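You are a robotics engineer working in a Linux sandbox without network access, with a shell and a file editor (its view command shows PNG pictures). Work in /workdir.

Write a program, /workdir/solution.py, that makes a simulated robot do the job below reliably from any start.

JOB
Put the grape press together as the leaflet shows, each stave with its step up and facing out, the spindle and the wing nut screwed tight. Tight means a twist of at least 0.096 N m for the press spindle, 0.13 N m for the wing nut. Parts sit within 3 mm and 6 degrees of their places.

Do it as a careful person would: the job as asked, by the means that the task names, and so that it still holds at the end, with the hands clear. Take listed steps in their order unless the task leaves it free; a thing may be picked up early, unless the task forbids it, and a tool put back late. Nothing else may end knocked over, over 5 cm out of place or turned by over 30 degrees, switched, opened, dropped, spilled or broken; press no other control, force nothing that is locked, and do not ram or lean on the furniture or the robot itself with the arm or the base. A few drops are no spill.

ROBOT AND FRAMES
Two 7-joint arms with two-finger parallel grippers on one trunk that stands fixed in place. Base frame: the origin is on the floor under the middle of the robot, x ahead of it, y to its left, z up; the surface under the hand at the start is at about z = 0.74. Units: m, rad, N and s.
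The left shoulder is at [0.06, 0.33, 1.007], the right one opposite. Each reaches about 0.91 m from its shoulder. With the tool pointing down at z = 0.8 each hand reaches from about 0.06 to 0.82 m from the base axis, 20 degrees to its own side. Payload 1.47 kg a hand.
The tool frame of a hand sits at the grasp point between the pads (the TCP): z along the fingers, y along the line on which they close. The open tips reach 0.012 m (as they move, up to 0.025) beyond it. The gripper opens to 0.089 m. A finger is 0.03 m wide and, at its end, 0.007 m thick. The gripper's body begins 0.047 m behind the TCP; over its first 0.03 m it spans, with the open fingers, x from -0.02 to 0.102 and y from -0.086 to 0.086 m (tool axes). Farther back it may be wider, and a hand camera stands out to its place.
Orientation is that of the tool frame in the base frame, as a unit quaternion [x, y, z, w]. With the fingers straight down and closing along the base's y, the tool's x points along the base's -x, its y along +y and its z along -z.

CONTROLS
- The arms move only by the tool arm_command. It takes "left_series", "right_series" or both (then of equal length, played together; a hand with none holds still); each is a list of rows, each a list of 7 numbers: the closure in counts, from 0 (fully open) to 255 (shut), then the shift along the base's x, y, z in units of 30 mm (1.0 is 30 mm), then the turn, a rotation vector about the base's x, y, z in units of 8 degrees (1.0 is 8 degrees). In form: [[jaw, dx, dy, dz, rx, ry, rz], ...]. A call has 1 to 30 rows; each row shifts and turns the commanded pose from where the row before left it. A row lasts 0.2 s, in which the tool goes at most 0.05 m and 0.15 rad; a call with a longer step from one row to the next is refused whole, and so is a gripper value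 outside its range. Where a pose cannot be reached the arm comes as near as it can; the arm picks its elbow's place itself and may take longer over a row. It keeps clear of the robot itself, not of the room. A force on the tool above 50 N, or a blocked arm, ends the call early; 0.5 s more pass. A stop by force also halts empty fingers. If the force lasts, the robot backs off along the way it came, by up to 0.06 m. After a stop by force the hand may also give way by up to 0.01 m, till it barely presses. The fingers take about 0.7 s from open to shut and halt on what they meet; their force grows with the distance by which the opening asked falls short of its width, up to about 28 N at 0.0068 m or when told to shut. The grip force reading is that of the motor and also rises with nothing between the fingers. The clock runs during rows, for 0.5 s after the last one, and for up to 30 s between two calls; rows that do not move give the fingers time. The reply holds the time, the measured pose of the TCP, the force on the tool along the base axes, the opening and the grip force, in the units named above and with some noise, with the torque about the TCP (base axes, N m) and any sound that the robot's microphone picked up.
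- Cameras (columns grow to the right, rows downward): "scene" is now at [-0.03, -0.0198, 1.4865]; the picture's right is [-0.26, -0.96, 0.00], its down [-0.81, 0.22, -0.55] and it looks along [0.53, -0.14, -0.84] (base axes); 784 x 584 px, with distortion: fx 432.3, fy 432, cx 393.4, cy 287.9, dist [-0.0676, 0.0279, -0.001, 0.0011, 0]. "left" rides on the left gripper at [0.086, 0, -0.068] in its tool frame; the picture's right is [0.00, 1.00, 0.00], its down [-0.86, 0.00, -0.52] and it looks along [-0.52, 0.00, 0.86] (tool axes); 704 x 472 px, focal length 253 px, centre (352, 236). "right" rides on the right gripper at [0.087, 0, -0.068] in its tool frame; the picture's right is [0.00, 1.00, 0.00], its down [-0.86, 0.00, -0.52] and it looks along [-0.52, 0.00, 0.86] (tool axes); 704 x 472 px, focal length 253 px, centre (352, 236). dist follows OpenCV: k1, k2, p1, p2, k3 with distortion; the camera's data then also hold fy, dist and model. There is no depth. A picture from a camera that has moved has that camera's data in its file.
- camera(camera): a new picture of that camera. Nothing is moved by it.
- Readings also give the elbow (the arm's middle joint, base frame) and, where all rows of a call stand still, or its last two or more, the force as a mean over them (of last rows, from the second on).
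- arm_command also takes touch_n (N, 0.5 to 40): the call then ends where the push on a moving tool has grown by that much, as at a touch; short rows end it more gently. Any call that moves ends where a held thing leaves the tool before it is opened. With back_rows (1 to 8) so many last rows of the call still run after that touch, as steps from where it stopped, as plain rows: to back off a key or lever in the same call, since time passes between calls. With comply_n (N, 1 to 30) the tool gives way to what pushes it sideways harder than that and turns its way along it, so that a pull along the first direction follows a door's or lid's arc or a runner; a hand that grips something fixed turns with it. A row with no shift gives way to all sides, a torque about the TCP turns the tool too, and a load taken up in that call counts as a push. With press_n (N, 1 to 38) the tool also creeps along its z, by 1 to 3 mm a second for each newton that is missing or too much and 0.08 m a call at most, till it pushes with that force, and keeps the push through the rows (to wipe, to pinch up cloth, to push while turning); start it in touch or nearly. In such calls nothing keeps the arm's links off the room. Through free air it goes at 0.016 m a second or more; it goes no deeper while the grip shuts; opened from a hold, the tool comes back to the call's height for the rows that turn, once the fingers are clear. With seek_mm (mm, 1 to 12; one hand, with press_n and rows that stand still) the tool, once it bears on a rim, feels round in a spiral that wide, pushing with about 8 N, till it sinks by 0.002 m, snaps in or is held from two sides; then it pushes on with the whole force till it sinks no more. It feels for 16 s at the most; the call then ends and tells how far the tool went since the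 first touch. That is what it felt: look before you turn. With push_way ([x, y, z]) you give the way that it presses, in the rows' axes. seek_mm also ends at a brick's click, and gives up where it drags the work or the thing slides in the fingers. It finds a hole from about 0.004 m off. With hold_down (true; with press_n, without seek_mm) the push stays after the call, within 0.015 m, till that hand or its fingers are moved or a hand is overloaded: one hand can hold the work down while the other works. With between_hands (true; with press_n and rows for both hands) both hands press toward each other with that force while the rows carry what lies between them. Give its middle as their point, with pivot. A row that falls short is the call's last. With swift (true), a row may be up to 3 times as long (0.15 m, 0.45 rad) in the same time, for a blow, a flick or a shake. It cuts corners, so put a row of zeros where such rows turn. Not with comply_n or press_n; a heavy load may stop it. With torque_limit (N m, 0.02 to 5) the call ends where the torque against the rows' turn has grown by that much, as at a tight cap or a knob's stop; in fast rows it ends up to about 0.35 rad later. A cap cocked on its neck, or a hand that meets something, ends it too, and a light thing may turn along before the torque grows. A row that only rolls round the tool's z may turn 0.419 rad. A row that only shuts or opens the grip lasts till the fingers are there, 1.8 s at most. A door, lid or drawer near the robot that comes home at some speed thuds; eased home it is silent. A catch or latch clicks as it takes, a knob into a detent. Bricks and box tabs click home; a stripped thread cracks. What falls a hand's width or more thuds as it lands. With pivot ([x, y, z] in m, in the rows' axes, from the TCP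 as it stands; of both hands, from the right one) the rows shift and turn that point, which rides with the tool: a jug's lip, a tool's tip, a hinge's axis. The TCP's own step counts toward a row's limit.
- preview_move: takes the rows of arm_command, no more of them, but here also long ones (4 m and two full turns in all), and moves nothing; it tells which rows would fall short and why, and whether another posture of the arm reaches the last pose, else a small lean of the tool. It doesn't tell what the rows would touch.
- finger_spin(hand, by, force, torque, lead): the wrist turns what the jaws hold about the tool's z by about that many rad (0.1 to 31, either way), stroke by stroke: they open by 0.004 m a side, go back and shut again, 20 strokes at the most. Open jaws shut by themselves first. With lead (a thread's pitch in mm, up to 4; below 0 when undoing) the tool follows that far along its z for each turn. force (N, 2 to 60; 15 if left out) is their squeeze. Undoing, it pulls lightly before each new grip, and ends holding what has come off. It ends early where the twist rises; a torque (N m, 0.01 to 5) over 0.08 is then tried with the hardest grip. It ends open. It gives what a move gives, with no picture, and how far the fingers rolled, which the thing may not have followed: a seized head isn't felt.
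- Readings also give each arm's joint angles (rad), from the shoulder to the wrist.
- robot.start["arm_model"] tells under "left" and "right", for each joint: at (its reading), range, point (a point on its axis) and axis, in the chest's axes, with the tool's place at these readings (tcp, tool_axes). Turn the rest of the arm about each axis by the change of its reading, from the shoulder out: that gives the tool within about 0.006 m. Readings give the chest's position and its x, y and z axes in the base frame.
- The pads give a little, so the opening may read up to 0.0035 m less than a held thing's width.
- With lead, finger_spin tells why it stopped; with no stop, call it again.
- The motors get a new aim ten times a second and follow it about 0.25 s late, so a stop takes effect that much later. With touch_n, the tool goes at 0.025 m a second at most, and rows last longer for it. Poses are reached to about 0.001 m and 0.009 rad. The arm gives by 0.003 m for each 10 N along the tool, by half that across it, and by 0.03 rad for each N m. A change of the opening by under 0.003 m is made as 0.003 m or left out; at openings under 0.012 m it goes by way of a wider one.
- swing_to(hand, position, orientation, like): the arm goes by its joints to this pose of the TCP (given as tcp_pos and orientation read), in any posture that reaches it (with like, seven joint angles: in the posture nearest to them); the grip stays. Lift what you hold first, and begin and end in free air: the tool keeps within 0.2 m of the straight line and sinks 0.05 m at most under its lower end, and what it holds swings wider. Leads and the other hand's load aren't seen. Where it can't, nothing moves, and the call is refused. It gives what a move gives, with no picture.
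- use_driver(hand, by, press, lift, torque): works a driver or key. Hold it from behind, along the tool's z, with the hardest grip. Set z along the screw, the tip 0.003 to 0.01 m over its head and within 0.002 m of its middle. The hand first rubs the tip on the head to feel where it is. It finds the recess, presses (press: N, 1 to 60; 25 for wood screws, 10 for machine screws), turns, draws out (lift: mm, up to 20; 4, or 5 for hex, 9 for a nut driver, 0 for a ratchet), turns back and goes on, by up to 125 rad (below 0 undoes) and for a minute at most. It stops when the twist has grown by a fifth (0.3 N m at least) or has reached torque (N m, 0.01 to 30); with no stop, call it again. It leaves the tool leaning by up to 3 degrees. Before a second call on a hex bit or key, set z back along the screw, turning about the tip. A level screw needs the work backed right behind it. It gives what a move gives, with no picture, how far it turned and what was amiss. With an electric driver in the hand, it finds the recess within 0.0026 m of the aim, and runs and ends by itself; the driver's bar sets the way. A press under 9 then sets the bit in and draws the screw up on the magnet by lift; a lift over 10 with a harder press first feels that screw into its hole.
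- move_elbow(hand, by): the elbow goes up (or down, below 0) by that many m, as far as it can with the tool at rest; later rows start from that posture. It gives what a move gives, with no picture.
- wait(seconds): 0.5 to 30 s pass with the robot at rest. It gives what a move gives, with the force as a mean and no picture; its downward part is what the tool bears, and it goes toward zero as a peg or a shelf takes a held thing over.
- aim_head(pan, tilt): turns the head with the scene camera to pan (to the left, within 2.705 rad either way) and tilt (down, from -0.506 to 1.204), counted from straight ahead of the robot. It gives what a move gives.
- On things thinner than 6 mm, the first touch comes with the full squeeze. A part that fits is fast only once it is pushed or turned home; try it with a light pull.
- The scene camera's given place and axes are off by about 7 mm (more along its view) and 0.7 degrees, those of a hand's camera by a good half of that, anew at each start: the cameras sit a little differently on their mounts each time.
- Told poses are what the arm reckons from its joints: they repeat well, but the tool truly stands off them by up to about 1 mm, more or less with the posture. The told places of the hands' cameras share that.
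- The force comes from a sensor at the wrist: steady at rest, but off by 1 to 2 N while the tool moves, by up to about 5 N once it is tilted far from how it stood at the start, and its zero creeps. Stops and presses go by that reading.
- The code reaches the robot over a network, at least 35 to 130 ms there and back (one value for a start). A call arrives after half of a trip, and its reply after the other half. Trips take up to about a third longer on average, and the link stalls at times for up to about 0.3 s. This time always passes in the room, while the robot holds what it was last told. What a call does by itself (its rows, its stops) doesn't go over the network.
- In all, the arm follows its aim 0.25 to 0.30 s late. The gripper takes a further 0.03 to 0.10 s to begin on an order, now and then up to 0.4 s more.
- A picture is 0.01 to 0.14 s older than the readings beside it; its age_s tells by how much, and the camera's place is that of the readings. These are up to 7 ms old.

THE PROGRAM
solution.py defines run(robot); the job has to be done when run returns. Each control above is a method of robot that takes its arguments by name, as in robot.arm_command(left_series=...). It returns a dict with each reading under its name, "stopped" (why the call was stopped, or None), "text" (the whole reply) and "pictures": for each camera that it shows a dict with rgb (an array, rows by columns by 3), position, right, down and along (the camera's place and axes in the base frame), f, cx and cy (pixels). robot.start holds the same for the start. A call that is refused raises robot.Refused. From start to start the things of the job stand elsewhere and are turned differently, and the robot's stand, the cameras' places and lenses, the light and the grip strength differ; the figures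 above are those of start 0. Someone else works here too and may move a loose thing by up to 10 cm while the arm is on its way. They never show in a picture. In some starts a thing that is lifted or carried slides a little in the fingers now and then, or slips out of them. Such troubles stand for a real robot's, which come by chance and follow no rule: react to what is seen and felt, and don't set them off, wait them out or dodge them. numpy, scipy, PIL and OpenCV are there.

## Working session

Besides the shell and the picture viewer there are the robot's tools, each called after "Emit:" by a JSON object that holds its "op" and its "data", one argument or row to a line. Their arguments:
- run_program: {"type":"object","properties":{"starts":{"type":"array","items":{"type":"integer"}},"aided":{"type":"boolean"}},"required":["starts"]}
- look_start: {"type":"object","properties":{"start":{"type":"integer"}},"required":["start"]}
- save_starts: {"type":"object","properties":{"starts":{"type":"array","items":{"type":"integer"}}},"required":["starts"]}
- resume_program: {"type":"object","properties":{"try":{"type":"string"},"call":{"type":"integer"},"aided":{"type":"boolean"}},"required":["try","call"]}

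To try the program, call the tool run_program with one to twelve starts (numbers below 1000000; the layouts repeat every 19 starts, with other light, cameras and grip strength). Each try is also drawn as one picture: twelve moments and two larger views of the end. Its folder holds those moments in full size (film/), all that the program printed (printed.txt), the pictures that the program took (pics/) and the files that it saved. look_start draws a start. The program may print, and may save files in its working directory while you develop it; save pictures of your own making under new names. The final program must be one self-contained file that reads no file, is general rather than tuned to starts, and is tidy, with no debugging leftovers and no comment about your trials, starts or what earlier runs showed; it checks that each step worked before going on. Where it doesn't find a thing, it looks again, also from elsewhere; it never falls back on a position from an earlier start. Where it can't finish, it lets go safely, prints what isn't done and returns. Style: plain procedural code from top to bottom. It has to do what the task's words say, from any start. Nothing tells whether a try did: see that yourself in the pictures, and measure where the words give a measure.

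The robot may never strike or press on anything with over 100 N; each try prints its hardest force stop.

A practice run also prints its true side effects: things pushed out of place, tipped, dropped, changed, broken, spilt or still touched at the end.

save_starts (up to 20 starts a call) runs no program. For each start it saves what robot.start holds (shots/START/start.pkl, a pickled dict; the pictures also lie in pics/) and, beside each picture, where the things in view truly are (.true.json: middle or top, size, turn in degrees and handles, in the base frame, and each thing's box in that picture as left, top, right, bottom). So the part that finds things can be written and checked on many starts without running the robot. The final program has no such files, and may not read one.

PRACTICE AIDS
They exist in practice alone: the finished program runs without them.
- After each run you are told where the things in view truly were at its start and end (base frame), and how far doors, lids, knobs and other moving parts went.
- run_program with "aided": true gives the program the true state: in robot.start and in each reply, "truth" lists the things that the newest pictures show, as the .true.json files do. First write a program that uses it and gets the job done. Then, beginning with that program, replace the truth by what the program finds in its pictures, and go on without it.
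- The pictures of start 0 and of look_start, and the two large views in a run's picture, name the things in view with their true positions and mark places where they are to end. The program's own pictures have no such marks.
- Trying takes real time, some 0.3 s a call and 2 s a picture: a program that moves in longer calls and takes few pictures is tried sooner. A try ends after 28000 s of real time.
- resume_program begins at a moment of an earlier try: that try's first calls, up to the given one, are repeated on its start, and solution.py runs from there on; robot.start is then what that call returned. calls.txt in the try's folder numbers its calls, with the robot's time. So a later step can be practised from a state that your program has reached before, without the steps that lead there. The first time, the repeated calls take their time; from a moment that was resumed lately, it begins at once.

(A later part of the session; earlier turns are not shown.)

```bash
cd /workdir; cat runs/018*/x.txt
```

```text
 [0.0, 0.0, 0.0, 0.0] err [-0.1, -0.1, 0.5] rot [-0.21, 0.14, 0.1] q [208, 202, -10, 1840, 0, 1101, -852]
 [0.0, 0.0, -10.0, 0.0] err [0.1, 0.1, 0.2] rot [-0.21, 0.14, 0.1] q [208, 213, -10, 1855, 0, 1075, -852]
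 [0.0, 0.0, -10.0, 0.0] err [0.3, 0.1, 0.1] rot [-0.21, 0.14, 0.1] q [206, 223, -9, 1873, 0, 1049, -852]
 [0.0, 0.0, -10.0, 0.0] err [0.0, 0.5, 0.0] rot [-0.21, 0.14, 0.1] q [206, 232, -9, 1888, 0, 1023, -850]
slow [0.0, 0.0, -8.0, 0.0] err [0.1, 0.4, -0.4] rot [-0.21, 0.14, 0.1] q [206, 243, -9, 1901, 0, 1000, -850]
slow [0.0, 0.0, -8.0, 0.0] err [0.4, 0.6, 0.0] rot [-0.21, 0.14, 0.1] q [206, 251, -7, 1911, 0, 981, -850]
 [0.0, 0.4, 0.0, 0.0] err [0.5, 0.2, 0.2] rot [-0.21, 0.14, 0.1] q [206, 251, -7, 1911, 0, 981, -850]
 [0.0, 0.4, 0.0, 0.0] err [0.5, -0.2, 0.2] rot [-0.21, 0.14, 0.1] q [206, 251, -7, 1911, 0, 981, -850]
 [0.0, 0.4, 0.0, 0.0] err [0.6, 0.3, 0.2] rot [-0.21, 0.14, 0.1] q [206, 253, -7, 1909, 0, 981, -848]
 [0.0, 0.4, 0.0, 0.0] err [0.5, -0.2, 0.3] rot [-0.21, 0.14, 0.1] q [206, 253, -7, 1909, 0, 981, -848]
 [0.0, 0.4, 0.0, 0.0] err [0.8, 0.4, 0.0] rot [-0.21, 0.14, 0.1] q [208, 255, -7, 1908, -2, 983, -846]
 [0.0, -0.4, 0.0, 0.0] err [0.3, -0.2, 0.0] rot [-0.21, 0.14, 0.1] q [206, 253, -7, 1909, 0, 981, -848]
 [0.0, -0.4, 0.0, 0.0] err [0.3, 0.3, 0.0] rot [-0.21, 0.14, 0.1] q [206, 253, -7, 1909, 0, 981, -848]
 [0.0, -0.4, 0.0, 0.0] err [0.3, 0.6, 0.0] rot [-0.21, 0.14, 0.1] q [206, 253, -7, 1909, 0, 981, -848]
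 [0.0, -0.4, 0.0, 0.0] err [0.2, -0.1, 0.0] rot [-0.21, 0.14, 0.1] q [206, 251, -7, 1911, 0, 981, -850]
 [0.0, -0.4, 0.0, 0.0] err [0.2, 0.3, 0.0] rot [-0.21, 0.14, 0.1] q [206, 251, -7, 1911, 0, 981, -850]
 [0.4, 0.0, 0.0, 0.0] err [-0.2, 0.3, 0.0] rot [-0.21, 0.14, 0.1] q [206, 251, -7, 1911, 0, 981, -850]
 [0.4, 0.0, 0.0, 0.0] err [0.5, 0.1, -0.1] rot [-0.21, 0.14, 0.1] q [204, 255, -7, 1908, 0, 981, -852]
 [0.4, 0.0, 0.0, 0.0] err [0.1, 0.1, -0.1] rot [-0.21, 0.14, 0.1] q [204, 255, -7, 1908, 0, 981, -852]
 [0.4, 0.0, 0.0, 0.0] err [0.5, -0.4, -0.1] rot [-0.21, 0.14, 0.1] q [204, 257, -9, 1904, 0, 983, -852]
 [-0.4, 0.0, 0.0, 0.0] err [-0.1, 0.1, 0.1] rot [-0.21, 0.14, 0.1] q [204, 255, -7, 1908, 0, 981, -852]
 [-0.4, 0.0, 0.0, 0.0] err [0.4, 0.1, 0.1] rot [-0.21, 0.14, 0.1] q [204, 255, -7, 1908, 0, 981, -852]
 [-0.4, 0.0, 0.0, 0.0] err [0.8, 0.1, 0.1] rot [-0.21, 0.14, 0.1] q [204, 255, -7, 1908, 0, 981, -852]
 [-0.4, 0.0, 0.0, 0.0] err [0.1, 0.5, -0.2] rot [-0.21, 0.14, 0.1] q [206, 251, -7, 1911, 0, 981, -850]
 [0.0, 0.0, 0.0, 0.2] err [0.1, 0.5, -0.2] rot [-0.21, 0.14, -0.1] q [204, 251, -7, 1911, 0, 981, -850]
 [0.0, 0.0, 0.0, 0.2] err [0.1, 0.5, -0.2] rot [-0.21, 0.14, -0.3] q [204, 251, -7, 1911, 0, 981, -850]
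 [0.0, 0.0, 0.0, 0.2] err [0.1, 0.5, -0.2] rot [-0.16, 0.04, 0.07] q [204, 251, -7, 1911, -2, 981, -859]
 [0.0, 0.0, 0.0, 0.2] err [0.1, 0.5, -0.2] rot [-0.16, 0.04, -0.13] q [204, 251, -7, 1911, -2, 981, -859]
 [0.0, 0.0, 0.0, 0.2] err [0.1, 0.5, -0.2] rot [-0.16, 0.04, 0.08] q [202, 251, -5, 1911, -2, 981, -867]
 [0.0, 0.0, 0.0, -0.2] err [0.1, 0.5, -0.2] rot [-0.16, 0.04, 0.28] q [202, 251, -5, 1911, -2, 981, -867]
 [0.0, 0.0, 0.0, -0.2] err [0.1, 0.5, -0.2] rot [-0.21, 0.14, 0.07] q [204, 251, -7, 1911, -2, 981, -859]
 [0.0, 0.0, 0.0, -0.2] err [0.1, 0.5, -0.2] rot [-0.21, 0.14, 0.27] q [204, 251, -7, 1911, -2, 981, -859]
 [0.0, 0.0, 0.0, -0.2] err [0.0, 0.5, -0.3] rot [-0.21, 0.14, -0.1] q [204, 251, -7, 1911, -2, 981, -850]
 [0.0, 0.0, 0.0, -0.2] err [0.0, 0.5, -0.3] rot [-0.21, 0.14, 0.1] q [204, 251, -7, 1911, -2, 981, -850]
 [0.0, 0.0, 8.0, 0.0] err [0.3, 0.0, 0.7] rot [-0.21, 0.14, 0.1] q [204, 241, -7, 1899, -2, 1002, -850]
 [0.0, 0.0, -8.0, 0.0] err [0.3, 0.2, 0.3] rot [-0.21, 0.14, 0.1] q [204, 251, -7, 1911, -2, 981, -850]
 [0.0, 0.0, 8.0, 0.0] err [-0.1, 0.0, 0.5] rot [-0.21, 0.14, 0.1] q [202, 241, -5, 1901, -2, 1002, -850]
 [0.0, 0.0, -8.0, 0.0] err [0.4, 0.1, 0.3] rot [-0.21, 0.14, 0.1] q [202, 251, -5, 1909, -2, 983, -852]
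 [0.0, 0.4, 8.0, 0.0] err [0.4, -0.4, 0.1] rot [-0.21, 0.14, 0.1] q [202, 243, -5, 1899, -2, 1002, -850]
 [0.0, 0.0, -8.0, 0.0] err [0.4, 0.3, 0.3] rot [-0.21, 0.14, 0.1] q [202, 251, -3, 1909, -2, 983, -850]
 [0.0, 0.4, 8.0, 0.0] err [0.5, -0.1, 0.0] rot [-0.21, 0.14, 0.1] q [202, 243, -3, 1899, -2, 1002, -848]
 [0.0, 0.0, -8.0, 0.0] err [0.1, -0.0, 0.1] rot [-0.21, 0.14, 0.1] q [202, 251, -3, 1911, -2, 981, -848]
 [0.0, -0.4, 8.0, 0.0] err [0.1, 0.3, 0.1] rot [-0.21, 0.14, 0.1] q [201, 243, -3, 1899, -2, 1002, -848]
 [0.0, 0.0, -8.0, 0.0] err [0.5, -0.2, 0.1] rot [-0.21, 0.14, 0.1] q [201, 253, -3, 1909, -2, 981, -850]
 [0.0, -0.4, 8.0, 0.0] err [0.3, 0.3, 0.3] rot [-0.21, 0.14, 0.1] q [201, 241, -2, 1899, -2, 1002, -850]
 [0.0, 0.0, -8.0, 0.0] err [0.0, 0.5, 0.5] rot [-0.21, 0.14, 0.1] q [201, 251, -2, 1911, -2, 983, -850]
```

```bash
cd /workdir && ls . src dev runs && wc -l src/* && cat build.sh && cat src/10_head.py src/20_shapes.py
```

```text
.:
build.sh
dev
old
pics
runs
shots
solution.py
src
start0

dev:
ba.py
cal.pkl
cam.py
e1.py
e10.py
e11.py
e2.py
e3.py
e4.py
e5.py
e6.py
e7.py
e8.py
e9.py
found.pkl
lib0.py
m0.pkl
meas.py
mont.py
rack.pkl
resume.py
sub.py
t.py
t1.py
t10.py
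t11.py
t2.py
t3.py
t4.py
t5.py
t6.py
t7.py
t8.py
t9.py
x1.py

runs:
002_start0
003_start0
004_start0
005_start0
006_start0
007_start0
008_start0
009_start0
010_start0
011_start0
012_start0
013_start19
013_start21
014_start0
014_start26
014_start30
014_start35
014_start41
014_start9
015_start19
015_start21
016_start0
016_start19
016_start21
017_start0
017_start19
017_start21
018_start0

src:
10_head.py
20_shapes.py
30_vision.py
40_motion.py
50_find.py
60_handle.py
70_job.py
99_hook.py
   72 src/10_head.py
  152 src/20_shapes.py
  176 src/30_vision.py
  140 src/40_motion.py
  124 src/50_find.py
  173 src/60_handle.py
  184 src/70_job.py
   86 src/99_hook.py
 1107 total
#!/bin/bash
# build.sh dev|final
cd /workdir
if [ "$1" = final ]; then cat src/[1-8]*.py | grep -v "^ *groups=edges, \*\*facts)$" > /dev/null; python3 dev/final.py; else cat src/*.py > solution.py; fi
python3 -c "import ast;ast.parse(open('/workdir/solution.py').read())" && wc -l solution.py
"""Puts the grape press together in the order of its leaflet.

Parts are found by fitting their edges in the pictures of the hand cameras, and are set in by feel.
Lengths are in metres and angles in degrees. A pose is a 4 x 4 matrix in the base frame; a part's own
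frame lies in the middle of its underside, with z up.
"""
import cv2
import numpy as np
from scipy.spatial.transform import Rotation

robot = None
state = {}


class Trouble(Exception):
    """A step went wrong."""


# ---------------------------------------------------------------- poses

def pose_of(place=(0, 0, 0), yaw=0.0, pitch=0.0, roll=0.0):
    pose = np.eye(4)
    pose[:3, :3] = Rotation.from_euler("ZYX", [yaw, pitch, roll], degrees=True).as_matrix()
    pose[:3, 3] = place
    return pose


def nudge(step):
    """The pose for a shift and a rotation vector, six numbers in all."""
    pose = pose_of(step[:3])
    pose[:3, :3] = Rotation.from_rotvec(step[3:]).as_matrix()
    return pose


def shifted(pose, x=0.0, y=0.0, z=0.0):
    return pose_of((x, y, z)) @ pose


def aim(place, facing, lean=0.0):
    """A tool pose with the fingers down and the camera toward facing; with lean the fingers point that way too."""
    return pose_of(place, facing, -lean) @ np.diag([1, -1, -1, 1])


def carry(pose, points):
    return np.asarray(points, float) @ pose[:3, :3].T + pose[:3, 3]


def inverse(pose):
    return np.linalg.inv(pose)


def yaw_of(pose):
    return np.degrees(np.arctan2(pose[1, 0], pose[0, 0]))


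def tilt_of(pose):
    return np.degrees(np.arccos(min(1.0, abs(pose[2, 2]))))


def wrap(angle, period=360.0):
    return (angle + period / 2) % period - period / 2


def heading(angle):
    return np.array([np.cos(np.radians(angle)), np.sin(np.radians(angle)), 0.0])


def apart(a, b):
    """The level distance between two poses."""
    return np.linalg.norm(a[:2, 3] - b[:2, 3])


# ---------------------------------------------------------------- shapes of the parts

def polygon(apothem, sides=0, x=0.0, y=0.0, turn=0.0):
    """Corners of a regular polygon with a side facing along x; without a number of sides, of a circle."""
    sides = sides or max(12, int(apothem * 3000))
    angles = (np.arange(sides) + 0.5) * 2 * np.pi / sides + np.radians(turn)
    return np.c_[np.cos(angles), np.sin(angles)] * apothem / np.cos(np.pi / sides) + [x, y]


def rectangle(x0, x1, y0, y1, turn=0.0):
    return np.array([[x0, y0], [x1, y0], [x1, y1], [x0, y1]]) @ pose_of(yaw=turn)[:2, :2].T


def line(a, b):
    """Samples of a straight edge: rows of a point and the direction there."""
    a, b = np.array(a, float), np.array(b, float)
    length = np.linalg.norm(b - a)
    count = max(1, int(length / 0.002))
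    along = (np.arange(count)[:, None] + 1) / (count + 1)
    return np.c_[a + along * (b - a), np.tile((b - a) / length, (count, 1))]


def outline(corners, z):
    return np.vstack([line([*a, z], [*b, z]) for a, b in zip(corners, np.roll(corners, -1, axis=0))])


def ring(radius, z, sides=0, **where):
    return outline(polygon(radius, sides, **where), z)


def prism(corners, z0, z1):
    """A convex solid: rows of an outward normal and its offset."""
    sides = np.roll(corners, -1, axis=0) - corners
    normals = np.c_[sides[:, 1], -sides[:, 0]] / np.linalg.norm(sides, axis=1)[:, None]
    walls = np.c_[normals, np.zeros(len(corners)), (normals * corners).sum(1)]
    return np.vstack([walls, [0, 0, 1, z1], [0, 0, -1, -z0]])


def cylinder(radius, z0, z1):
    return prism(polygon(radius, 16), z0, z1)


def moved(pose, edges):
    return np.c_[carry(pose, edges[:, :3]), edges[:, 3:] @ pose[:3, :3].T]


def moved_solids(pose, solids):
    result = []
    for solid in solids:
        normals = solid[:, :3] @ pose[:3, :3].T
        result.append(np.c_[normals, solid[:, 3] + normals @ pose[:3, 3]])
    return result


def shape(name, edges, solids=(), yaws=(0,), **facts):
    """A part: its edges, a thinned set of them for searching, the solids that can hide them, and its turns."""
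    thinned = [edge[np.linspace(0, len(edge) - 1, min(len(edge), 28)).astype(int)] for edge in edges]
    return dict(name=name, edges=np.vstack(edges), sparse=np.vstack(thinned), solids=list(solids), yaws=list(yaws),
                groups=edges, **facts)


def pinch(x, z, facing, lean=0.0, turn=0.0):
    """A grip, as the pose of the point between the fingertips in the part's frame."""
    return pose_of(yaw=turn) @ aim((x, 0, z), facing, lean)


# A part's bulk is the room that it takes. Its width is the opening of the jaws that hold it by one of its grips.
ROUND = range(0, 360, 15)

BASE = shape(
    "press base",
    [ring(0.11185, 0.056), ring(0.10705, 0.056), ring(0.0138, 0.056), ring(0.0063, 0.056),
     ring(0.0024, 0.0695, y=0.0892), ring(0.0024, 0.0695, y=-0.0892)],
    bulk=cylinder(0.115, 0, 0.07))

DISC = shape(
    "drain disc",
    [ring(0.0618, 0.0027), ring(0.0204, 0.0155), ring(0.0152, 0.0155)],
    [cylinder(0.0204, 0, 0.0155), cylinder(0.0618, 0, 0.0027)],
    bulk=cylinder(0.062, 0, 0.016), width=0.0407, grips=[pinch(0, 0.0055, facing) for facing in ROUND])

POCKET_HOOP = shape(
    "pocket hoop",
    [ring(0.0845, 0.022, 12), ring(0.0643, 0.022, 12),
     np.vstack([outline(rectangle(0.0675, 0.0805, -0.0145, 0.0145, turn), 0.022) for turn in range(0, 360, 30)]),
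     np.vstack([line([x, side * 0.086, 0.022], [x, side * 0.101, 0.022])
                for x in (-0.0105, -0.0045, 0.0045, 0.0105) for side in (-1, 1)])],
    [prism(rectangle(0.0643, 0.0845, -0.021, 0.021, turn), 0, 0.022) for turn in range(0, 360, 30)],
    yaws=range(-90, 90, 5), bulk=cylinder(0.09, 0, 0.022), width=0.02,
    grips=[pinch(0.0744, 0.006, facing, turn=turn) for turn in (0, 30, 150, 180, 210, 330) for facing in (90, -90)])

STAVE_BODY, STAVE_TENON = rectangle(-0.00555, 0.00555, -0.01366, 0.01366), rectangle(-0.0056, 0.0009, -0.0116, 0.0116)
STAVE = shape(
    "stave",
    [outline(STAVE_TENON, 0.105), outline(STAVE_BODY, 0.0868), outline(STAVE_BODY, 0),
     np.vstack([line([*corner, 0], [*corner, 0.085]) for corner in STAVE_BODY]),
     np.vstack([line([*corner, 0.087], [*corner, 0.104]) for corner in STAVE_TENON])],
    [prism(STAVE_BODY, 0, 0.0868), prism(STAVE_TENON, 0.08, 0.105)],
    bulk=prism(STAVE_BODY, 0, 0.105), width=0.0118, grips=[pinch(0, 0.065, facing) for facing in (90, -90)])

TOP_HOOP = shape(
    "top hoop",
    [ring(0.0805, 0.020), ring(0.0775, 0.020), ring(0.0805, 0.0), ring(0.0775, 0.0)],
    [prism(rectangle(0.0775, 0.0805, -0.008, 0.008, turn), 0, 0.020) for turn in range(0, 360, 10)],
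    bulk=cylinder(0.081, 0, 0.02), width=0.004,
    grips=[pinch(0.0785, 0.009, facing, turn=turn) for turn in ROUND for facing in (90, -90)])

SPINDLE = shape(
    "spindle",
    [ring(0.00605, 0.1403), ring(0.006, 0)] + [line([0, y, 0.012], [0, y, 0.135]) for y in (0.008, -0.008)],
    [cylinder(0.0078, 0.010, 0.139), cylinder(0.006, 0, 0.010)],
    bulk=cylinder(0.008, 0, 0.1403), width=0.016, grips=[pinch(0, 0.120, facing) for facing in ROUND])

STAND = shape(
    "spindle's stand",
    [ring(0.026, 0.0465, 4), ring(0.0088, 0.0465), ring(0.00605, 0.1473)],
    [cylinder(0.008, 0, 0.145)], yaws=range(-45, 45, 6), bulk=cylinder(0.035, 0, 0.148))

PLATE = shape(
    "pressing plate",
    [ring(0.063, 0.014), ring(0.019, 0.056), ring(0.0088, 0.056)],
    [cylinder(0.019, 0, 0.056), cylinder(0.063, 0, 0.014)],
    bulk=cylinder(0.063, 0, 0.056), width=0.036, grips=[pinch(0, 0.046, facing) for facing in ROUND])

BLOCK = shape(
    "block",
    [ring(0.025, 0.0283), ring(0.0093, 0.0283), ring(0.025, 0.0)], [cylinder(0.025, 0, 0.0283)],
    bulk=cylinder(0.025, 0, 0.0283), width=0.05,
    grips=[pinch(0, 0.014, facing, lean) for facing in ROUND for lean in (22, 32)])

NUT = shape(
    "wing nut",
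    [ring(0.01417, 0.0252), ring(0.0088, 0.0252), ring(0.0208, 0.0023),
     np.vstack([line([end * x0, y, z0], [end * x1, y, z1]) for end in (1, -1) for y in (0.0037, -0.0037)
                for x0, z0, x1, z1 in ((0.016, 0.0264, 0.027, 0.0376), (0.027, 0.0376, 0.037, 0.0364))])],
    [cylinder(0.0142, 0, 0.0252)] + [prism(rectangle(x0, 0.038, -0.0037, 0.0037, turn), 0.008, z1)
                                     for x0, z1 in ((0.014, 0.026), (0.024, 0.032)) for turn in (0, 180)],
    yaws=range(-90, 90, 10), bulk=cylinder(0.04, 0, 0.038), width=0.0278,
    grips=[pinch(0, 0.008, facing) for facing in (-22.5, 157.5)])

SLOTS = [pose_of((x, y, 0.0054)) for x in (0.03, -0.03) for y in np.arange(-2.5, 3) * 0.05]


def rack_with(slots):
    """The rack with staves in these slots."""
    rails = [rectangle(0.0129, 0.0471, -0.1502, 0.1502, turn) for turn in (0, 180)]
    edges = [outline(rail, 0.0258) for rail in rails]
    edges += [np.vstack([moved(SLOTS[slot], outline(corners, z)) for slot in slots[half::2]])
              for corners, z in ((STAVE_TENON, 0.105), (STAVE_BODY, 0.0868)) for half in range(min(2, len(slots)))]
    solids = [solid for slot in slots for solid in moved_solids(SLOTS[slot], STAVE["solids"])]
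    return shape("stave rack", edges, solids + [prism(rail, 0, 0.0258) for rail in rails], yaws=range(90, 270, 2),
                 bulk=prism(rectangle(-0.048, 0.048, -0.151, 0.151), 0, 0.111 if slots else 0.026))
```

```bash
cd /workdir && cat src/30_vision.py src/40_motion.py
```

```text
# ---------------------------------------------------------------- seeing

def tip_depth(width):
    """How far the fingertips reach beyond the TCP at this opening."""
    return np.sqrt(0.055 ** 2 - (width / 2 - 0.009) ** 2) - 0.030


def finger_solids(width):
    tip, half = tip_depth(width), width / 2
    solids = [prism(rectangle(-0.03, 0.04, -0.1, 0.1), -0.1, -0.045)]
    for turn in (0, 180):
        solids.append(prism(rectangle(-0.018, 0.018, half - 0.0005, half + 0.011, turn), -0.06, tip + 0.002))
        solids.append(prism(rectangle(-0.020, 0.020, half - 0.0005, half + 0.020, turn), -0.06, tip - 0.014))
        solids.append(prism(rectangle(-0.022, 0.022, half - 0.0005, 0.1, turn), -0.06, tip - 0.040))
    return solids


def told_camera(picture):
    pose = pose_of(picture["position"])
    pose[:3, :3] = Rotation.from_matrix(np.c_[picture["right"], picture["down"], picture["along"]]).as_matrix()
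    return pose


def make_view(hand, picture, width):
    image = 255 * (np.asarray(picture["rgb"], np.float32) / 255) ** 0.7
    told = told_camera(picture)
    tool = told @ inverse(state[hand]["camera"])
    return dict(hand=hand, image=cv2.GaussianBlur(image, (0, 0), 0.6), told=told, tool=tool,
                f=picture["f"], centre=np.array([picture["cx"] - 0.5, picture["cy"] - 0.5]),
                solids=moved_solids(tool, finger_solids(width)))


def camera_of(view):
    return view["told"] @ nudge(state[view["hand"]]["mount"])


def project(view, points):
    local = carry(inverse(camera_of(view)), points)
    return local[..., :2] / np.maximum(local[..., 2:], 0.005) * view["f"] + view["centre"]


def project_edges(view, points, directions):
    """Pixels of edge samples, and the edges' unit normals in the picture."""
    pixels = project(view, points)
    along = project(view, points + directions * 1e-4) - pixels
    return pixels, along[..., ::-1] * [1, -1] / (np.linalg.norm(along, axis=-1, keepdims=True) + 1e-9)


def in_picture(view, pixels):
    return ((pixels > 5) & (pixels < np.array(view["image"].shape[1::-1]) - 6)).all(-1)


def hidden(view, points, solids):
    """Which points have one of the solids between them and the camera."""
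    rays = camera_of(view)[:3, 3] - points
    result = np.zeros(len(points), bool)
    for solid in solids:
        slope = rays @ solid[:, :3].T + 1e-12
        crossing = (solid[:, 3] - 0.0004 - points @ solid[:, :3].T) / slope
        enter = np.where(slope < 0, crossing, 0).max(1)
        leave = np.where(slope > 0, crossing, 1).min(1)
        result |= enter < leave
    return result


def edge_field(view):
    """Per pixel, the direction of the edge as a doubled angle, with a length near 1 on any clear edge."""
    if "field" not in view:
        gx, gy = (cv2.Sobel(view["image"], cv2.CV_32F, *order) / 8 for order in ((1, 0), (0, 1)))
        xx, yy, xy = (gx * gx).sum(2), (gy * gy).sum(2), (gx * gy).sum(2)
        scale = (xx + yy + cv2.GaussianBlur(xx + yy, (0, 0), 2)) / 2 + 25
        view["field"] = cv2.GaussianBlur(np.dstack([(xx - yy) / scale, 2 * xy / scale]), (0, 0), 0.8)
    return view["field"]


def edge_scores(view, part, pose, places):
    """How well the picture agrees with the edges of the part, turned as in pose, at each of the places."""
    edges = moved(pose, part["sparse"])
    edges = edges[~hidden(view, edges[:, :3], moved_solids(pose, part["solids"]))]
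    to_camera, scores = inverse(camera_of(view)), []
    x, y, z, dx, dy, dz = moved(to_camera, edges).T.astype(np.float32)
    shifts = ((places - pose[:3, 3]) @ to_camera[:3, :3].T).astype(np.float32)
    f, cx, cy = np.float32([view["f"], *view["centre"]])
    for shift in np.array_split(shifts, len(places) // 300 + 1):
        depth = np.maximum(z + shift[:, 2:], 0.005)
        u, v = (x + shift[:, :1]) / depth, (y + shift[:, 1:2]) / depth
        du, dv = dx - u * dz, dy - v * dz
        seen = cv2.remap(edge_field(view), u * f + cx, v * f + cy, cv2.INTER_LINEAR)
        agreement = seen[..., 0] * (dv * dv - du * du) - seen[..., 1] * 2 * du * dv
        scores.append((agreement / (du * du + dv * dv + 1e-9)).mean(1))
    return np.concatenate(scores)


def grid(centre, span, step, heights=(0.0,)):
    xs = np.arange(-round(span / step), round(span / step) + 1) * step
    return np.stack(np.meshgrid(xs, xs, heights), -1).reshape(-1, 3) + centre


def search(view, part, poses, places):
    """For each of the places, the best score among the turns of these poses, and which pose gave it."""
    scores = np.array([edge_scores(view, part, pose, places) for pose in poses])
    return scores.max(0), scores.argmax(0)


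def best_near(view, part, pose, span, heights=(0.0,), turns=(0.0,)):
    """The pose that agrees best with the picture, up to span from the given one."""
    poses, places = [pose @ pose_of(yaw=turn) for turn in turns], grid(pose[:3, 3], span, 0.001, heights)
    scores, which = search(view, part, poses, places)
    return shifted(poses[which[scores.argmax()]], *(places[scores.argmax()] - pose[:3, 3])), scores.max()


def match(view, part, pose, reach, solids=()):
    """Pairs the part's visible edge samples with edges of the picture up to reach pixels away."""
    edges = moved(pose, part["edges"])
    pixels, normals = project_edges(view, edges[:, :3], edges[:, 3:])
    blocking = [*view["solids"], *moved_solids(pose, part["solids"]), *solids]
    visible = in_picture(view, pixels) & ~hidden(view, edges[:, :3], blocking)
    points, pixels, normals = part["edges"][visible, :3], pixels[visible], normals[visible]
    if not len(points):
        return dict(view=view, points=points, pixels=pixels, normals=normals, visible=0, close=0)
    steps = np.arange(-reach - 0.5, reach + 0.51, 0.25)
    probes = (pixels[:, None] + normals[:, None] * steps[:, None]).astype(np.float32)
    colours = cv2.remap(view["image"], probes[..., 0], probes[..., 1], cv2.INTER_CUBIC)
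    contrast, steps = np.linalg.norm(colours[:, 4:] - colours[:, :-4], axis=2), steps[2:-2]
    before, here, after = contrast[:, :-2], contrast[:, 1:-1], contrast[:, 2:]
    worth = np.sqrt(here) * (here >= before) * (here > after) * (here > 5) * np.exp(-0.5 * (steps[1:-1] / reach) ** 2)
    best = np.arange(len(points)), worth.argmax(1)
    a, b, c = before[best], here[best], after[best]
    offsets = steps[1:-1][best[1]] + 0.125 * (a - c) / np.minimum(a - 2 * b + c, -1e-6)
    found = worth[best] > 0
    return dict(view=view, points=points[found], pixels=(pixels + normals * offsets[:, None])[found],
                normals=normals[found], visible=len(points), close=int((found & (abs(offsets) < 0.8)).sum()))


def solve(matches, start, change, slack, tolerance, tune=False):
    """Refines the change of a pose, and with tune the camera's mount, to bring the edges onto their matches."""
    arm = state[matches[0]["view"]["hand"]]
    weight = 1 / np.r_[slack, MOUNT_SLACK if tune else [1e-9] * 6] ** 2
    for _ in range(5):
        pose = start @ nudge(change)
        normal, gradient = np.diag(weight), weight * np.r_[change, arm["mount"] * tune]
        for found in matches:
            view, points, normals = found["view"], found["points"], found["normals"]
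            to_camera = inverse(camera_of(view)) @ pose
            local = carry(to_camera, points)
            flat = local[:, :2] / local[:, 2:]
            error = ((flat * view["f"] + view["centre"] - found["pixels"]) * normals).sum(1)
            pull = np.c_[normals, -(normals * flat).sum(1)] * view["f"] / local[:, 2:]
            own = pull @ to_camera[:3, :3]
            rows = np.c_[own, np.cross(points, own), -pull, -np.cross(local, pull)]
            trust = 1 / (1 + (error / tolerance) ** 2) / 0.6 ** 2
            normal += rows.T @ (rows * trust[:, None])
            gradient += rows.T @ (error * trust)
        step = -np.linalg.solve(normal, gradient)
        change = change + step[:6]
        if tune:
            arm["mount"] = arm["mount"] + step[6:]
    return change


def fit(views, part, start, slack, solids=(), tune=False, reaches=(3, 2, 1.5, 1.5)):
    """Fits the part to the views. Gives its pose and the share of its visible edges that were seen there."""
    change = np.zeros(6)
    for reach in reaches:
        matches = [match(view, part, start @ nudge(change), reach, solids) for view in views]
        change = solve(matches, start, change, slack, reach / 4, tune)
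    pose = start @ nudge(change)
    matches = [match(view, part, pose, 1.5, solids) for view in views]
    return pose, sum(m["close"] for m in matches) / max(30, sum(m["visible"] for m in matches))


MOUNT_SLACK = [0.004] * 3 + [0.01] * 3
LYING = [0.005, 0.005, 0.0003, 1e-5, 1e-5, 0.05]
FREE = [0.01] * 3 + [0.05] * 3


# ---------------------------------------------------------------- moving

HANDS = ("left", "right")
PARKS = dict(left=aim((0.30, 0.36, 1.10), 0), right=aim((0.30, -0.46, 1.10), 0))
FULL_OPENING = 0.0888


def call(control, **arguments):
    state["reading"] = getattr(robot, control)(**arguments)
    return state["reading"]


def reading(hand, name):
    return np.array(state["reading"][f"{hand}_{name}"])


def tool(hand):
    pose = pose_of(reading(hand, "tcp_pos"))
    pose[:3, :3] = Rotation.from_quat(reading(hand, "orientation")).as_matrix()
    return pose


def outward(hand, pose):
    """The level vector from the shoulder to the pose."""
    return (pose[:3, 3] - state[hand]["shoulder"]) * [1, 1, 0]


def bearing(hand, pose):
    return np.degrees(np.arctan2(*outward(hand, pose)[1::-1]))


def wrist_turn(hand, pose):
    """How far the camera is turned from the side of the hand that looks away from the shoulder."""
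    x, y, _ = outward(hand, pose) @ pose[:3, :3]
    return np.degrees(np.arctan2(y, x))


def reaches(hand, pose):
    turn = wrist_turn(hand, pose)
    wrist = carry(pose, -0.076 * heading(turn) - [0, 0, 0.247])
    return abs(turn) < 158 and 0.25 < np.linalg.norm(wrist - state[hand]["shoulder"]) < 0.636


def posture(hand, pose):
    """Joint angles for the pose with the elbow upright."""
    model = state[hand]["model"]
    first, last = model["axis"][0][2], -np.dot(model["axis"][6], model["tool_axes"][2])
    joints = np.radians([first * bearing(hand, pose), 0, 0, 110, 0, 75, last * wrist_turn(hand, pose)])
    for _ in range(15):
        link, points, axes = state["chest"], [], []
        for at, point, axis, joint in zip(model["at"], np.array(model["point"]), np.array(model["axis"]), joints):
            points.append(carry(link, point))
            axes.append(link[:3, :3] @ axis)
            link = link @ nudge(np.r_[point, axis * (joint - at)]) @ pose_of(-point)
        tcp = carry(link, model["tcp"])
        turn = Rotation.from_matrix(pose[:3, :3] @ np.array(model["tool_axes"]) @ link[:3, :3].T).as_rotvec()
        slopes = np.c_[np.cross(axes, tcp - points), axes].T * [1, 1, 0, 1, 1, 1, 1]
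        step = slopes.T @ np.linalg.solve(slopes @ slopes.T + 1e-4 * np.eye(6), np.r_[pose[:3, 3] - tcp, turn])
        joints = joints + step / max(1, abs(step).max() / 0.4)
    return np.clip(joints, -3.05, 3.05)


def swing(hand, pose):
    try:
        reply = call("swing_to", hand=hand, position=pose[:3, 3].tolist(), like=posture(hand, pose).tolist(),
                     orientation=Rotation.from_matrix(pose[:3, :3]).as_quat().tolist())
    except robot.Refused:
        raise Trouble(f"the {hand} arm can't get to {pose[:3, 3].round(2)}")
    state[hand]["settled"] = False
    if reply["stopped"]:
        raise Trouble(f"the {hand} arm was stopped on its way")


def play(hand, rows, **options):
    """Runs rows of a shift and a rotation vector, then rests. Tells whether they ran to their end."""
    series = [[state[hand]["jaw"], *np.divide(row[:3], 0.03).tolist(), *(np.degrees(row[3:]) / 8).tolist()]
              for row in [*rows, np.zeros(6), np.zeros(6)]]
    reply = call("arm_command", **{f"{hand}_series": series}, **options)
    state[hand]["settled"] = True
    return not reply["stopped"]


def move(hand, goal, step=0.03, **options):
    """Moves the tool along a straight line. Tells whether it got there without being stopped."""
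    start = tool(hand)
    change = np.r_[(goal - start)[:3, 3], Rotation.from_matrix(goal[:3, :3] @ start[:3, :3].T).as_rotvec()]
    count = min(28, int(max(np.linalg.norm(change[:3]) / step, np.linalg.norm(change[3:]) / 0.12)) + 1)
    return play(hand, [change / count] * count, **options)


def rise(hand, height, **options):
    return move(hand, shifted(tool(hand), z=height), **options)


def set_jaws(hand, width):
    state[hand]["jaw"] = int(np.clip(round(255 * (1 - width / FULL_OPENING)), 0, 255))
    play(hand, [np.zeros(6)])


def eased(hand, pose):
    """The pose, leant about the lowest point of the hand and its load as far as it takes to reach it."""
    pivot = pose[:3, 3] - [0, 0, state[hand]["hang"]]
    for lean in range(0, 46, 3):
        turn = np.radians(lean) * heading(bearing(hand, pose) - 90)
        leant = nudge(np.r_[pivot, turn]) @ shifted(pose, *-pivot)
        if reaches(hand, leant):
            return leant
    return pose


def aloft(hand, pose):
    """The pose, raised so that the hand and its load pass over everything."""
    ceiling = max([0.89] + [thing["pose"][2, 3] + thing["part"]["bulk"][-2, 3] for thing in things_about()])
    return eased(hand, shifted(pose, z=max(0, ceiling + 0.025 + state[hand]["hang"] - pose[2, 3])))


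def travel(hand, goal):
    """Takes the hand up, over everything and down to the goal. The other hand makes way first."""
    for other in HANDS:
        if other != hand and goal is not PARKS[hand] and apart(tool(other), PARKS[other]) > 0.01:
            travel(other, PARKS[other])
    state["last"] = hand
    start, goal = tool(hand), eased(hand, goal)
    if aloft(hand, start)[2, 3] > start[2, 3] + 0.005 and not move(hand, aloft(hand, start)):
        raise Trouble(f"the {hand} arm was stopped on its way up")
    if aloft(hand, goal)[2, 3] < goal[2, 3] + 0.005:
        swing(hand, goal)
        return
    swing(hand, aloft(hand, goal))
    if not move(hand, goal, step=0.015):
        raise Trouble(f"the {hand} arm was stopped on its way down")


def look(hand):
    if not state[hand]["settled"]:
        call("wait", seconds=0.6)
        state[hand]["settled"] = True
    return make_view(hand, robot.camera(camera=hand)["pictures"][hand], float(reading(hand, "grip_width")))
```

```bash
cd /workdir && cat src/50_find.py src/60_handle.py
```

```text
# ---------------------------------------------------------------- finding the parts

# Places of the TCP from which the table is surveyed, counted from the press.
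OUTLOOKS = [("right", -0.14, -0.36), ("right", -0.20, 0.02), ("left", -0.14, 0.36), ("left", 0.04, 0.30),
            ("right", -0.02, -0.24), ("right", -0.24, -0.24), ("left", -0.24, 0.22), ("left", -0.04, 0.46)]

# Wrist turn, lean, roll, shift toward the shoulder and across, and height of the views that calibrate a camera.
CALIBRATION_VIEWS = [(0, 0, 0, 0, 0, 0.206), (120, 0, 0, 0.02, 0.05, 0.196), (80, 0, 0, 0.08, -0.03, 0.196),
                     (90, 0, 22, 0, 0, 0.196), (0, 30, 0, 0.08, 0, 0.186), (-80, 0, 0, 0.08, 0.03, 0.196),
                     (-90, 25, 0, 0.03, 0.06, 0.186), (-120, 0, 0, 0.02, -0.05, 0.196)]


def things_about():
    """Every thing whose place is known, loose or built in."""
    return state["loose"] + [dict(part=part, pose=state["press"] @ seat) for part, seat in state["built"]]


def solids_about(but=None):
    return [solid for thing in things_about() if thing is not but
            for solid in moved_solids(thing["pose"], thing["part"]["solids"])]


def gaps(points, but=None):
    """How far each point is from the nearest known thing."""
    result = np.full(len(points), 1.0)
    for thing in things_about():
        if thing is not but:
            bulk = moved_solids(thing["pose"], [thing["part"]["bulk"]])[0]
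            result = np.minimum(result, (points @ bulk[:, :3].T - bulk[:, 3]).max(1))
    return result


def levelled(hand, pose):
    """The pose set on the table as this arm reckons it."""
    return pose_of((*pose[:2, 3], state[hand]["table"]), yaw_of(pose))


def refit(view, part, pose, span=0.005, solids=()):
    """Fits a part that stands up to span from the pose. Gives the pose and how much of the part was seen."""
    turns = np.arange(-4, 5) if len(part["yaws"]) > 1 else [0]
    return fit([view], part, best_near(view, part, pose, span, turns=turns)[0], LYING, solids)


def scan(view, part, centre, span, but=None):
    """Searches the table up to span round the centre for the part. Gives the sightings with their worth."""
    places = grid(levelled(view["hand"], centre)[:3, 3], span, 0.003)
    places = places[in_picture(view, project(view, places))]
    places = places[gaps(places + [0, 0, 0.001], but) > 0.01]
    sightings = []
    if len(places):
        poses = [pose_of(np.median(places, axis=0), yaw) for yaw in part["yaws"]]
        scores, which = search(view, part, poses, places)
        for _ in range(3):
            best = scores.argmax()
            scores[np.linalg.norm(places - places[best], axis=1) < 0.02] = -1
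            pose, seen = refit(view, part, pose_of(places[best], part["yaws"][which[best]]), 0.004)
            score = edge_scores(view, part, pose, pose[None, :3, 3])[0]
            if seen > 0.6 and score > 0.42 and seen + score > 1.25:
                sightings.append((seen + score, pose))
    return sorted(sightings, key=lambda sighting: -sighting[0])


def survey(parts, first):
    """Looks over the table, first with one hand, till these parts are found, and notes where they are."""
    missing = list(parts)
    for hand, x, y in sorted(OUTLOOKS, key=lambda outlook: outlook[0] != first):
        if not missing:
            break
        travel(hand, aim(state["press"][:3, 3] + [x, y, 0.31], 0, 25))
        view = look(hand)
        for part in list(missing):
            for _, pose in scan(view, part, view["tool"], 0.42)[:1]:
                state["loose"].append(dict(part=part, pose=pose))
                missing = without(missing, part)
    return not missing


def without(items, item):
    """The list less the first occurrence of this very item."""
    index = [other is item for other in items].index(True)
    return items[:index] + items[index + 1:]


def find_base():
    """The rough place of the press base, from a camera that isn't calibrated yet."""
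    for x, y in ((0.42, -0.10), (0.42, -0.30), (0.40, 0.10), (0.55, -0.15)):
        travel("right", aim((x, y, 1.06), 0, 25))
        view = look("right")
        places = grid((x + 0.1, y, 0.74), 0.35, 0.003, (-0.008, 0, 0.008))
        places = places[in_picture(view, project(view, places))]
        place = places[search(view, BASE, [pose_of(np.median(places, axis=0))], places)[0].argmax()]
        pose, seen = fit([view], BASE, pose_of(place), FREE)
        if seen > 0.55:
            return pose_of((*pose[:2, 3], 0.74))
    raise Trouble("the press base wasn't found")


def calibrate(hand):
    """Finds how the hand's camera sits on its mount, and the press's exact place, from views of the base."""
    press, views, matches = state["press"], [], []
    way, excess = bearing(hand, press), max(0, np.linalg.norm(outward(hand, press)) - 0.64)
    for turn, lean, roll, back, across, height in CALIBRATION_VIEWS:
        place = press[:3, 3] - heading(way) * (excess + back) + heading(way + 90) * across + [0, 0, height]
        travel(hand, aim(place, way + turn, lean) @ pose_of(roll=-roll))
        view = look(hand)
        pose = best_near(view, BASE, press, 0.022, np.arange(-0.012, 0.013, 0.003))[0]
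        pose = best_near(view, BASE, pose, 0.001, turns=range(-30, 31))[0]
        pose, seen = fit([view], BASE, pose, FREE)
        if seen > 0.5:
            views.append(view)
            matches.append(match(view, BASE, pose, 1.5))
    if len(views) < 6:
        return False
    slack, change = [0.02, 0.02, 0.01, 1e-5, 1e-5, 0.3], np.zeros(6)
    for tolerance in (10, 1):
        change = solve(matches, press, change, slack, tolerance, tune=True)
    pose, seen = fit(views, BASE, press @ nudge(change), slack, tune=True, reaches=(2, 1.5, 1.5))
    if seen < 0.6:
        state[hand]["mount"] = np.zeros(6)
        return False
    state["press"], state[hand]["table"] = pose, pose[2, 3]
    return True


# ---------------------------------------------------------------- handling a part

def hand_points(width):
    """Points on the outside of the hand at this opening, in the tool frame."""
    half, tip = width / 2, tip_depth(width)
    layers = [(-0.015, 0.015, half + 0.008, tip), (-0.018, 0.018, half + 0.02, tip - 0.025),
              (-0.04, 0.04, half + 0.045, -0.047), (0, 0.105, 0.03, -0.047)]
    return np.vstack([outline(rectangle(x0, x1, -y, y), z)[::4, :3] for x0, x1, y, z in layers])


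def grip_pose(part, grip):
    """The pose of the tool in the part's frame."""
    return grip @ pose_of((0, 0, -tip_depth(part["width"])))


def ease(hand, pose, turn=0.0):
    """How easy a tool pose is: with the arm short, the wrist at this turn, and the camera kept over the table."""
    if not (reaches(hand, pose) and reaches(hand, shifted(pose, z=0.025))):
        return -np.inf
    camera = carry(pose, (0.1, 0, -0.05))
    return -(np.linalg.norm(outward(hand, pose)) + abs(wrist_turn(hand, pose) - turn) / 2000
             + np.linalg.norm(camera[:2] - [0.3, state["press"][1, 3]]) / 2)


def best_seat(hand, held, seats, turn=0.0):
    """Of these equally good seats in the press, the easiest for a part that lies so in the tool frame."""
    return max(((ease(hand, state["press"] @ seat @ inverse(held), turn), seat) for seat in seats),
               key=lambda choice: choice[0])


def choose_grip(thing, part, pose, seats, hands=HANDS):
    """The hand and the grip with which the part at this pose is best taken to one of the seats."""
    points, best = hand_points(part["width"] + 0.016), (-np.inf, None, None)
    for hand in hands:
        for grip in (grip_pose(part, grip) for grip in part["grips"]):
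            worth = ease(hand, pose @ grip)
            if worth > -np.inf:
                worth += 20 * min(0.02, gaps(carry(pose @ grip, points), but=thing).min())
                worth += best_seat(hand, inverse(grip), seats)[0]
            best = max(best, (worth, hand, grip), key=lambda choice: choice[0])
    return best[1:]


def holds(hand, part):
    return abs(reading(hand, "grip_width") - part["width"]) < 0.0035


def grasp(hand, part, pose, grip):
    """Goes down round the part at this pose, shuts the jaws and lifts it. Gives its pose in the tool frame."""
    goal = pose @ grip
    if not (move(hand, shifted(goal, z=0.04), step=0.015) and move(hand, shifted(goal, z=0.01), step=0.005, touch_n=4)
            and move(hand, goal, step=0.003, touch_n=4)):
        raise Trouble(f"the fingers struck something at the {part['name']}")
    error = inverse(tool(hand)) @ goal
    set_jaws(hand, 0)
    if not holds(hand, part):
        raise Trouble(f"the {part['name']} isn't between the fingers")
    state[hand]["hang"] = grip[2, 3] + 0.005
    if not rise(hand, 0.03, step=0.008) or not holds(hand, part):
        raise Trouble(f"the {part['name']} slipped out of the fingers")
    return nudge([error[0, 3], 0, error[2, 3], 0, error[0, 2], 0]) @ inverse(grip)


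def let_go(hand, part):
    set_jaws(hand, part["width"] + 0.01)
    state[hand]["hang"] = 0.025
    rise(hand, 0.025, step=0.01)


def fetch(sought, seats, part=None, at=np.eye(4)):
    """Finds a loose thing and picks it up, or the part that stands at a place in it. Gives the hand and its hold."""
    part = part or sought
    for _ in range(6):
        if not any(thing["part"] is sought for thing in state["loose"]) and not survey([sought], state['last']):
            break
        thing = next(thing for thing in state["loose"] if thing["part"] is sought)
        hand, grip = choose_grip(thing, part, thing["pose"] @ at, seats)
        if hand is None:
            raise Trouble(f"the {part['name']} lies out of reach")
        if not sight(hand, thing, thing["pose"] @ at @ grip, part["width"] + 0.02):
            continue
        held = grasp(hand, part, thing["pose"] @ at, grip)
        if part is sought:
            state["loose"] = without(state["loose"], thing)
        return hand, held
    raise Trouble(f"the {part['name']} wasn't found")


def sight(hand, thing, goal, opening):
    """Looks at a thing from over its grip and notes its exact pose. Tells whether it is where it was expected."""
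    travel(hand, shifted(goal, z=0.075))
    set_jaws(hand, opening)
    view = look(hand)
    pose, seen = refit(view, thing["part"], levelled(hand, thing["pose"]), 0.006, solids_about(but=thing))
    if seen > 0.45:
        thing["pose"] = pose
        return True
    sightings = scan(view, thing["part"], thing["pose"], 0.13, but=thing)
    if sightings:
        thing["pose"] = sightings[0][1]
    else:
        state["loose"] = without(state["loose"], thing)
    return False


def in_hand(view, part, held):
    """How the part lies in the tool frame, as the picture shows it."""
    start = best_near(view, part, view["tool"] @ held, 0.003, np.arange(-0.01, 0.003, 0.001))[0]
    pose, seen = fit([view], part, start, [0.002] * 3 + [0.02] * 3)
    return inverse(view["tool"]) @ pose if seen > 0.5 else held


def see_press(view, solids=()):
    """Notes where the press stands, as this arm reckons it in its present posture."""
    pose, seen = refit(view, BASE, levelled(view["hand"], state["press"]), 0.005, [*solids_about(), *solids])
    if seen < 0.5:
        raise Trouble("the press isn't where it was")
    state["press"] = pose


def bring(hand, part, held, seat, entry):
    """Carries the part over its seat and looks. Gives the tool's pose for the part to be seated."""
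    travel(hand, shifted(state["press"] @ seat @ inverse(held), z=entry + 0.03))
    if not holds(hand, part):
        raise Trouble(f"the {part['name']} slipped out of the fingers")
    view = look(hand)
    held = in_hand(view, part, held)
    see_press(view, moved_solids(view["tool"] @ held, part["solids"]))
    return state["press"] @ seat @ inverse(held)


def set_in(hand, part, goal, entry, play):
    """Lowers the part to the goal. Where it stops at the entry, that high over it, tries places round about."""
    move(hand, shifted(goal, z=entry + 0.008), step=0.003, touch_n=3)
    for radius, angle in [(0, 0)] + [(radius, angle) for radius in (1, 2) for angle in range(0, 360, 60 // radius)]:
        spot = shifted(goal, *heading(angle) * radius * play)
        if radius:
            move(hand, shifted(spot, z=tool(hand)[2, 3] - goal[2, 3] + 0.008), step=0.004)
            move(hand, shifted(spot, z=tool(hand)[2, 3] - goal[2, 3] - 0.003), step=0.003)
        move(hand, shifted(spot, z=max(entry - 0.008, -0.002)), step=0.001, touch_n=4)
        if not holds(hand, part):
            raise Trouble(f"the {part['name']} slipped out of the fingers")
        if tool(hand)[2, 3] < goal[2, 3] + entry - 0.005:
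            move(hand, shifted(spot, z=-0.002), step=0.0015, touch_n=4)
            return
    raise Trouble(f"the {part['name']} doesn't go in")


def confirm(hand, part, seat):
    """Checks in a picture that the part sits in its seat, and notes it as built in."""
    move(hand, eased(hand, shifted(tool(hand), z=0.05)))
    view, expected = look(hand), state["press"] @ seat
    start = best_near(view, part, expected, 0.003, np.arange(-0.002, 0.013, 0.002))[0]
    pose, seen = fit([view], part, start, [0.002] * 3 + [0.02] * 3, solids_about())
    if seen < 0.45 or np.linalg.norm((pose - expected)[:3, 3]) > 0.004:
        raise Trouble(f"the {part['name']} isn't seen in its seat")
    state["built"].append((part, seat))


def seats_at(height, turns=ROUND):
    return [pose_of((0, 0, height), turn) for turn in turns]


def put_on(part, seats, entry, play, short=0.0):
    """Puts a part into its seat. The hand can't follow it the last short way."""
    hand, held = fetch(part, seats)
    seat = best_seat(hand, held, seats)[1]
    goal = bring(hand, part, held, seat, entry)
    set_in(hand, part, shifted(goal, z=short), entry - short, play)
    let_go(hand, part)
    confirm(hand, part, seat)
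```

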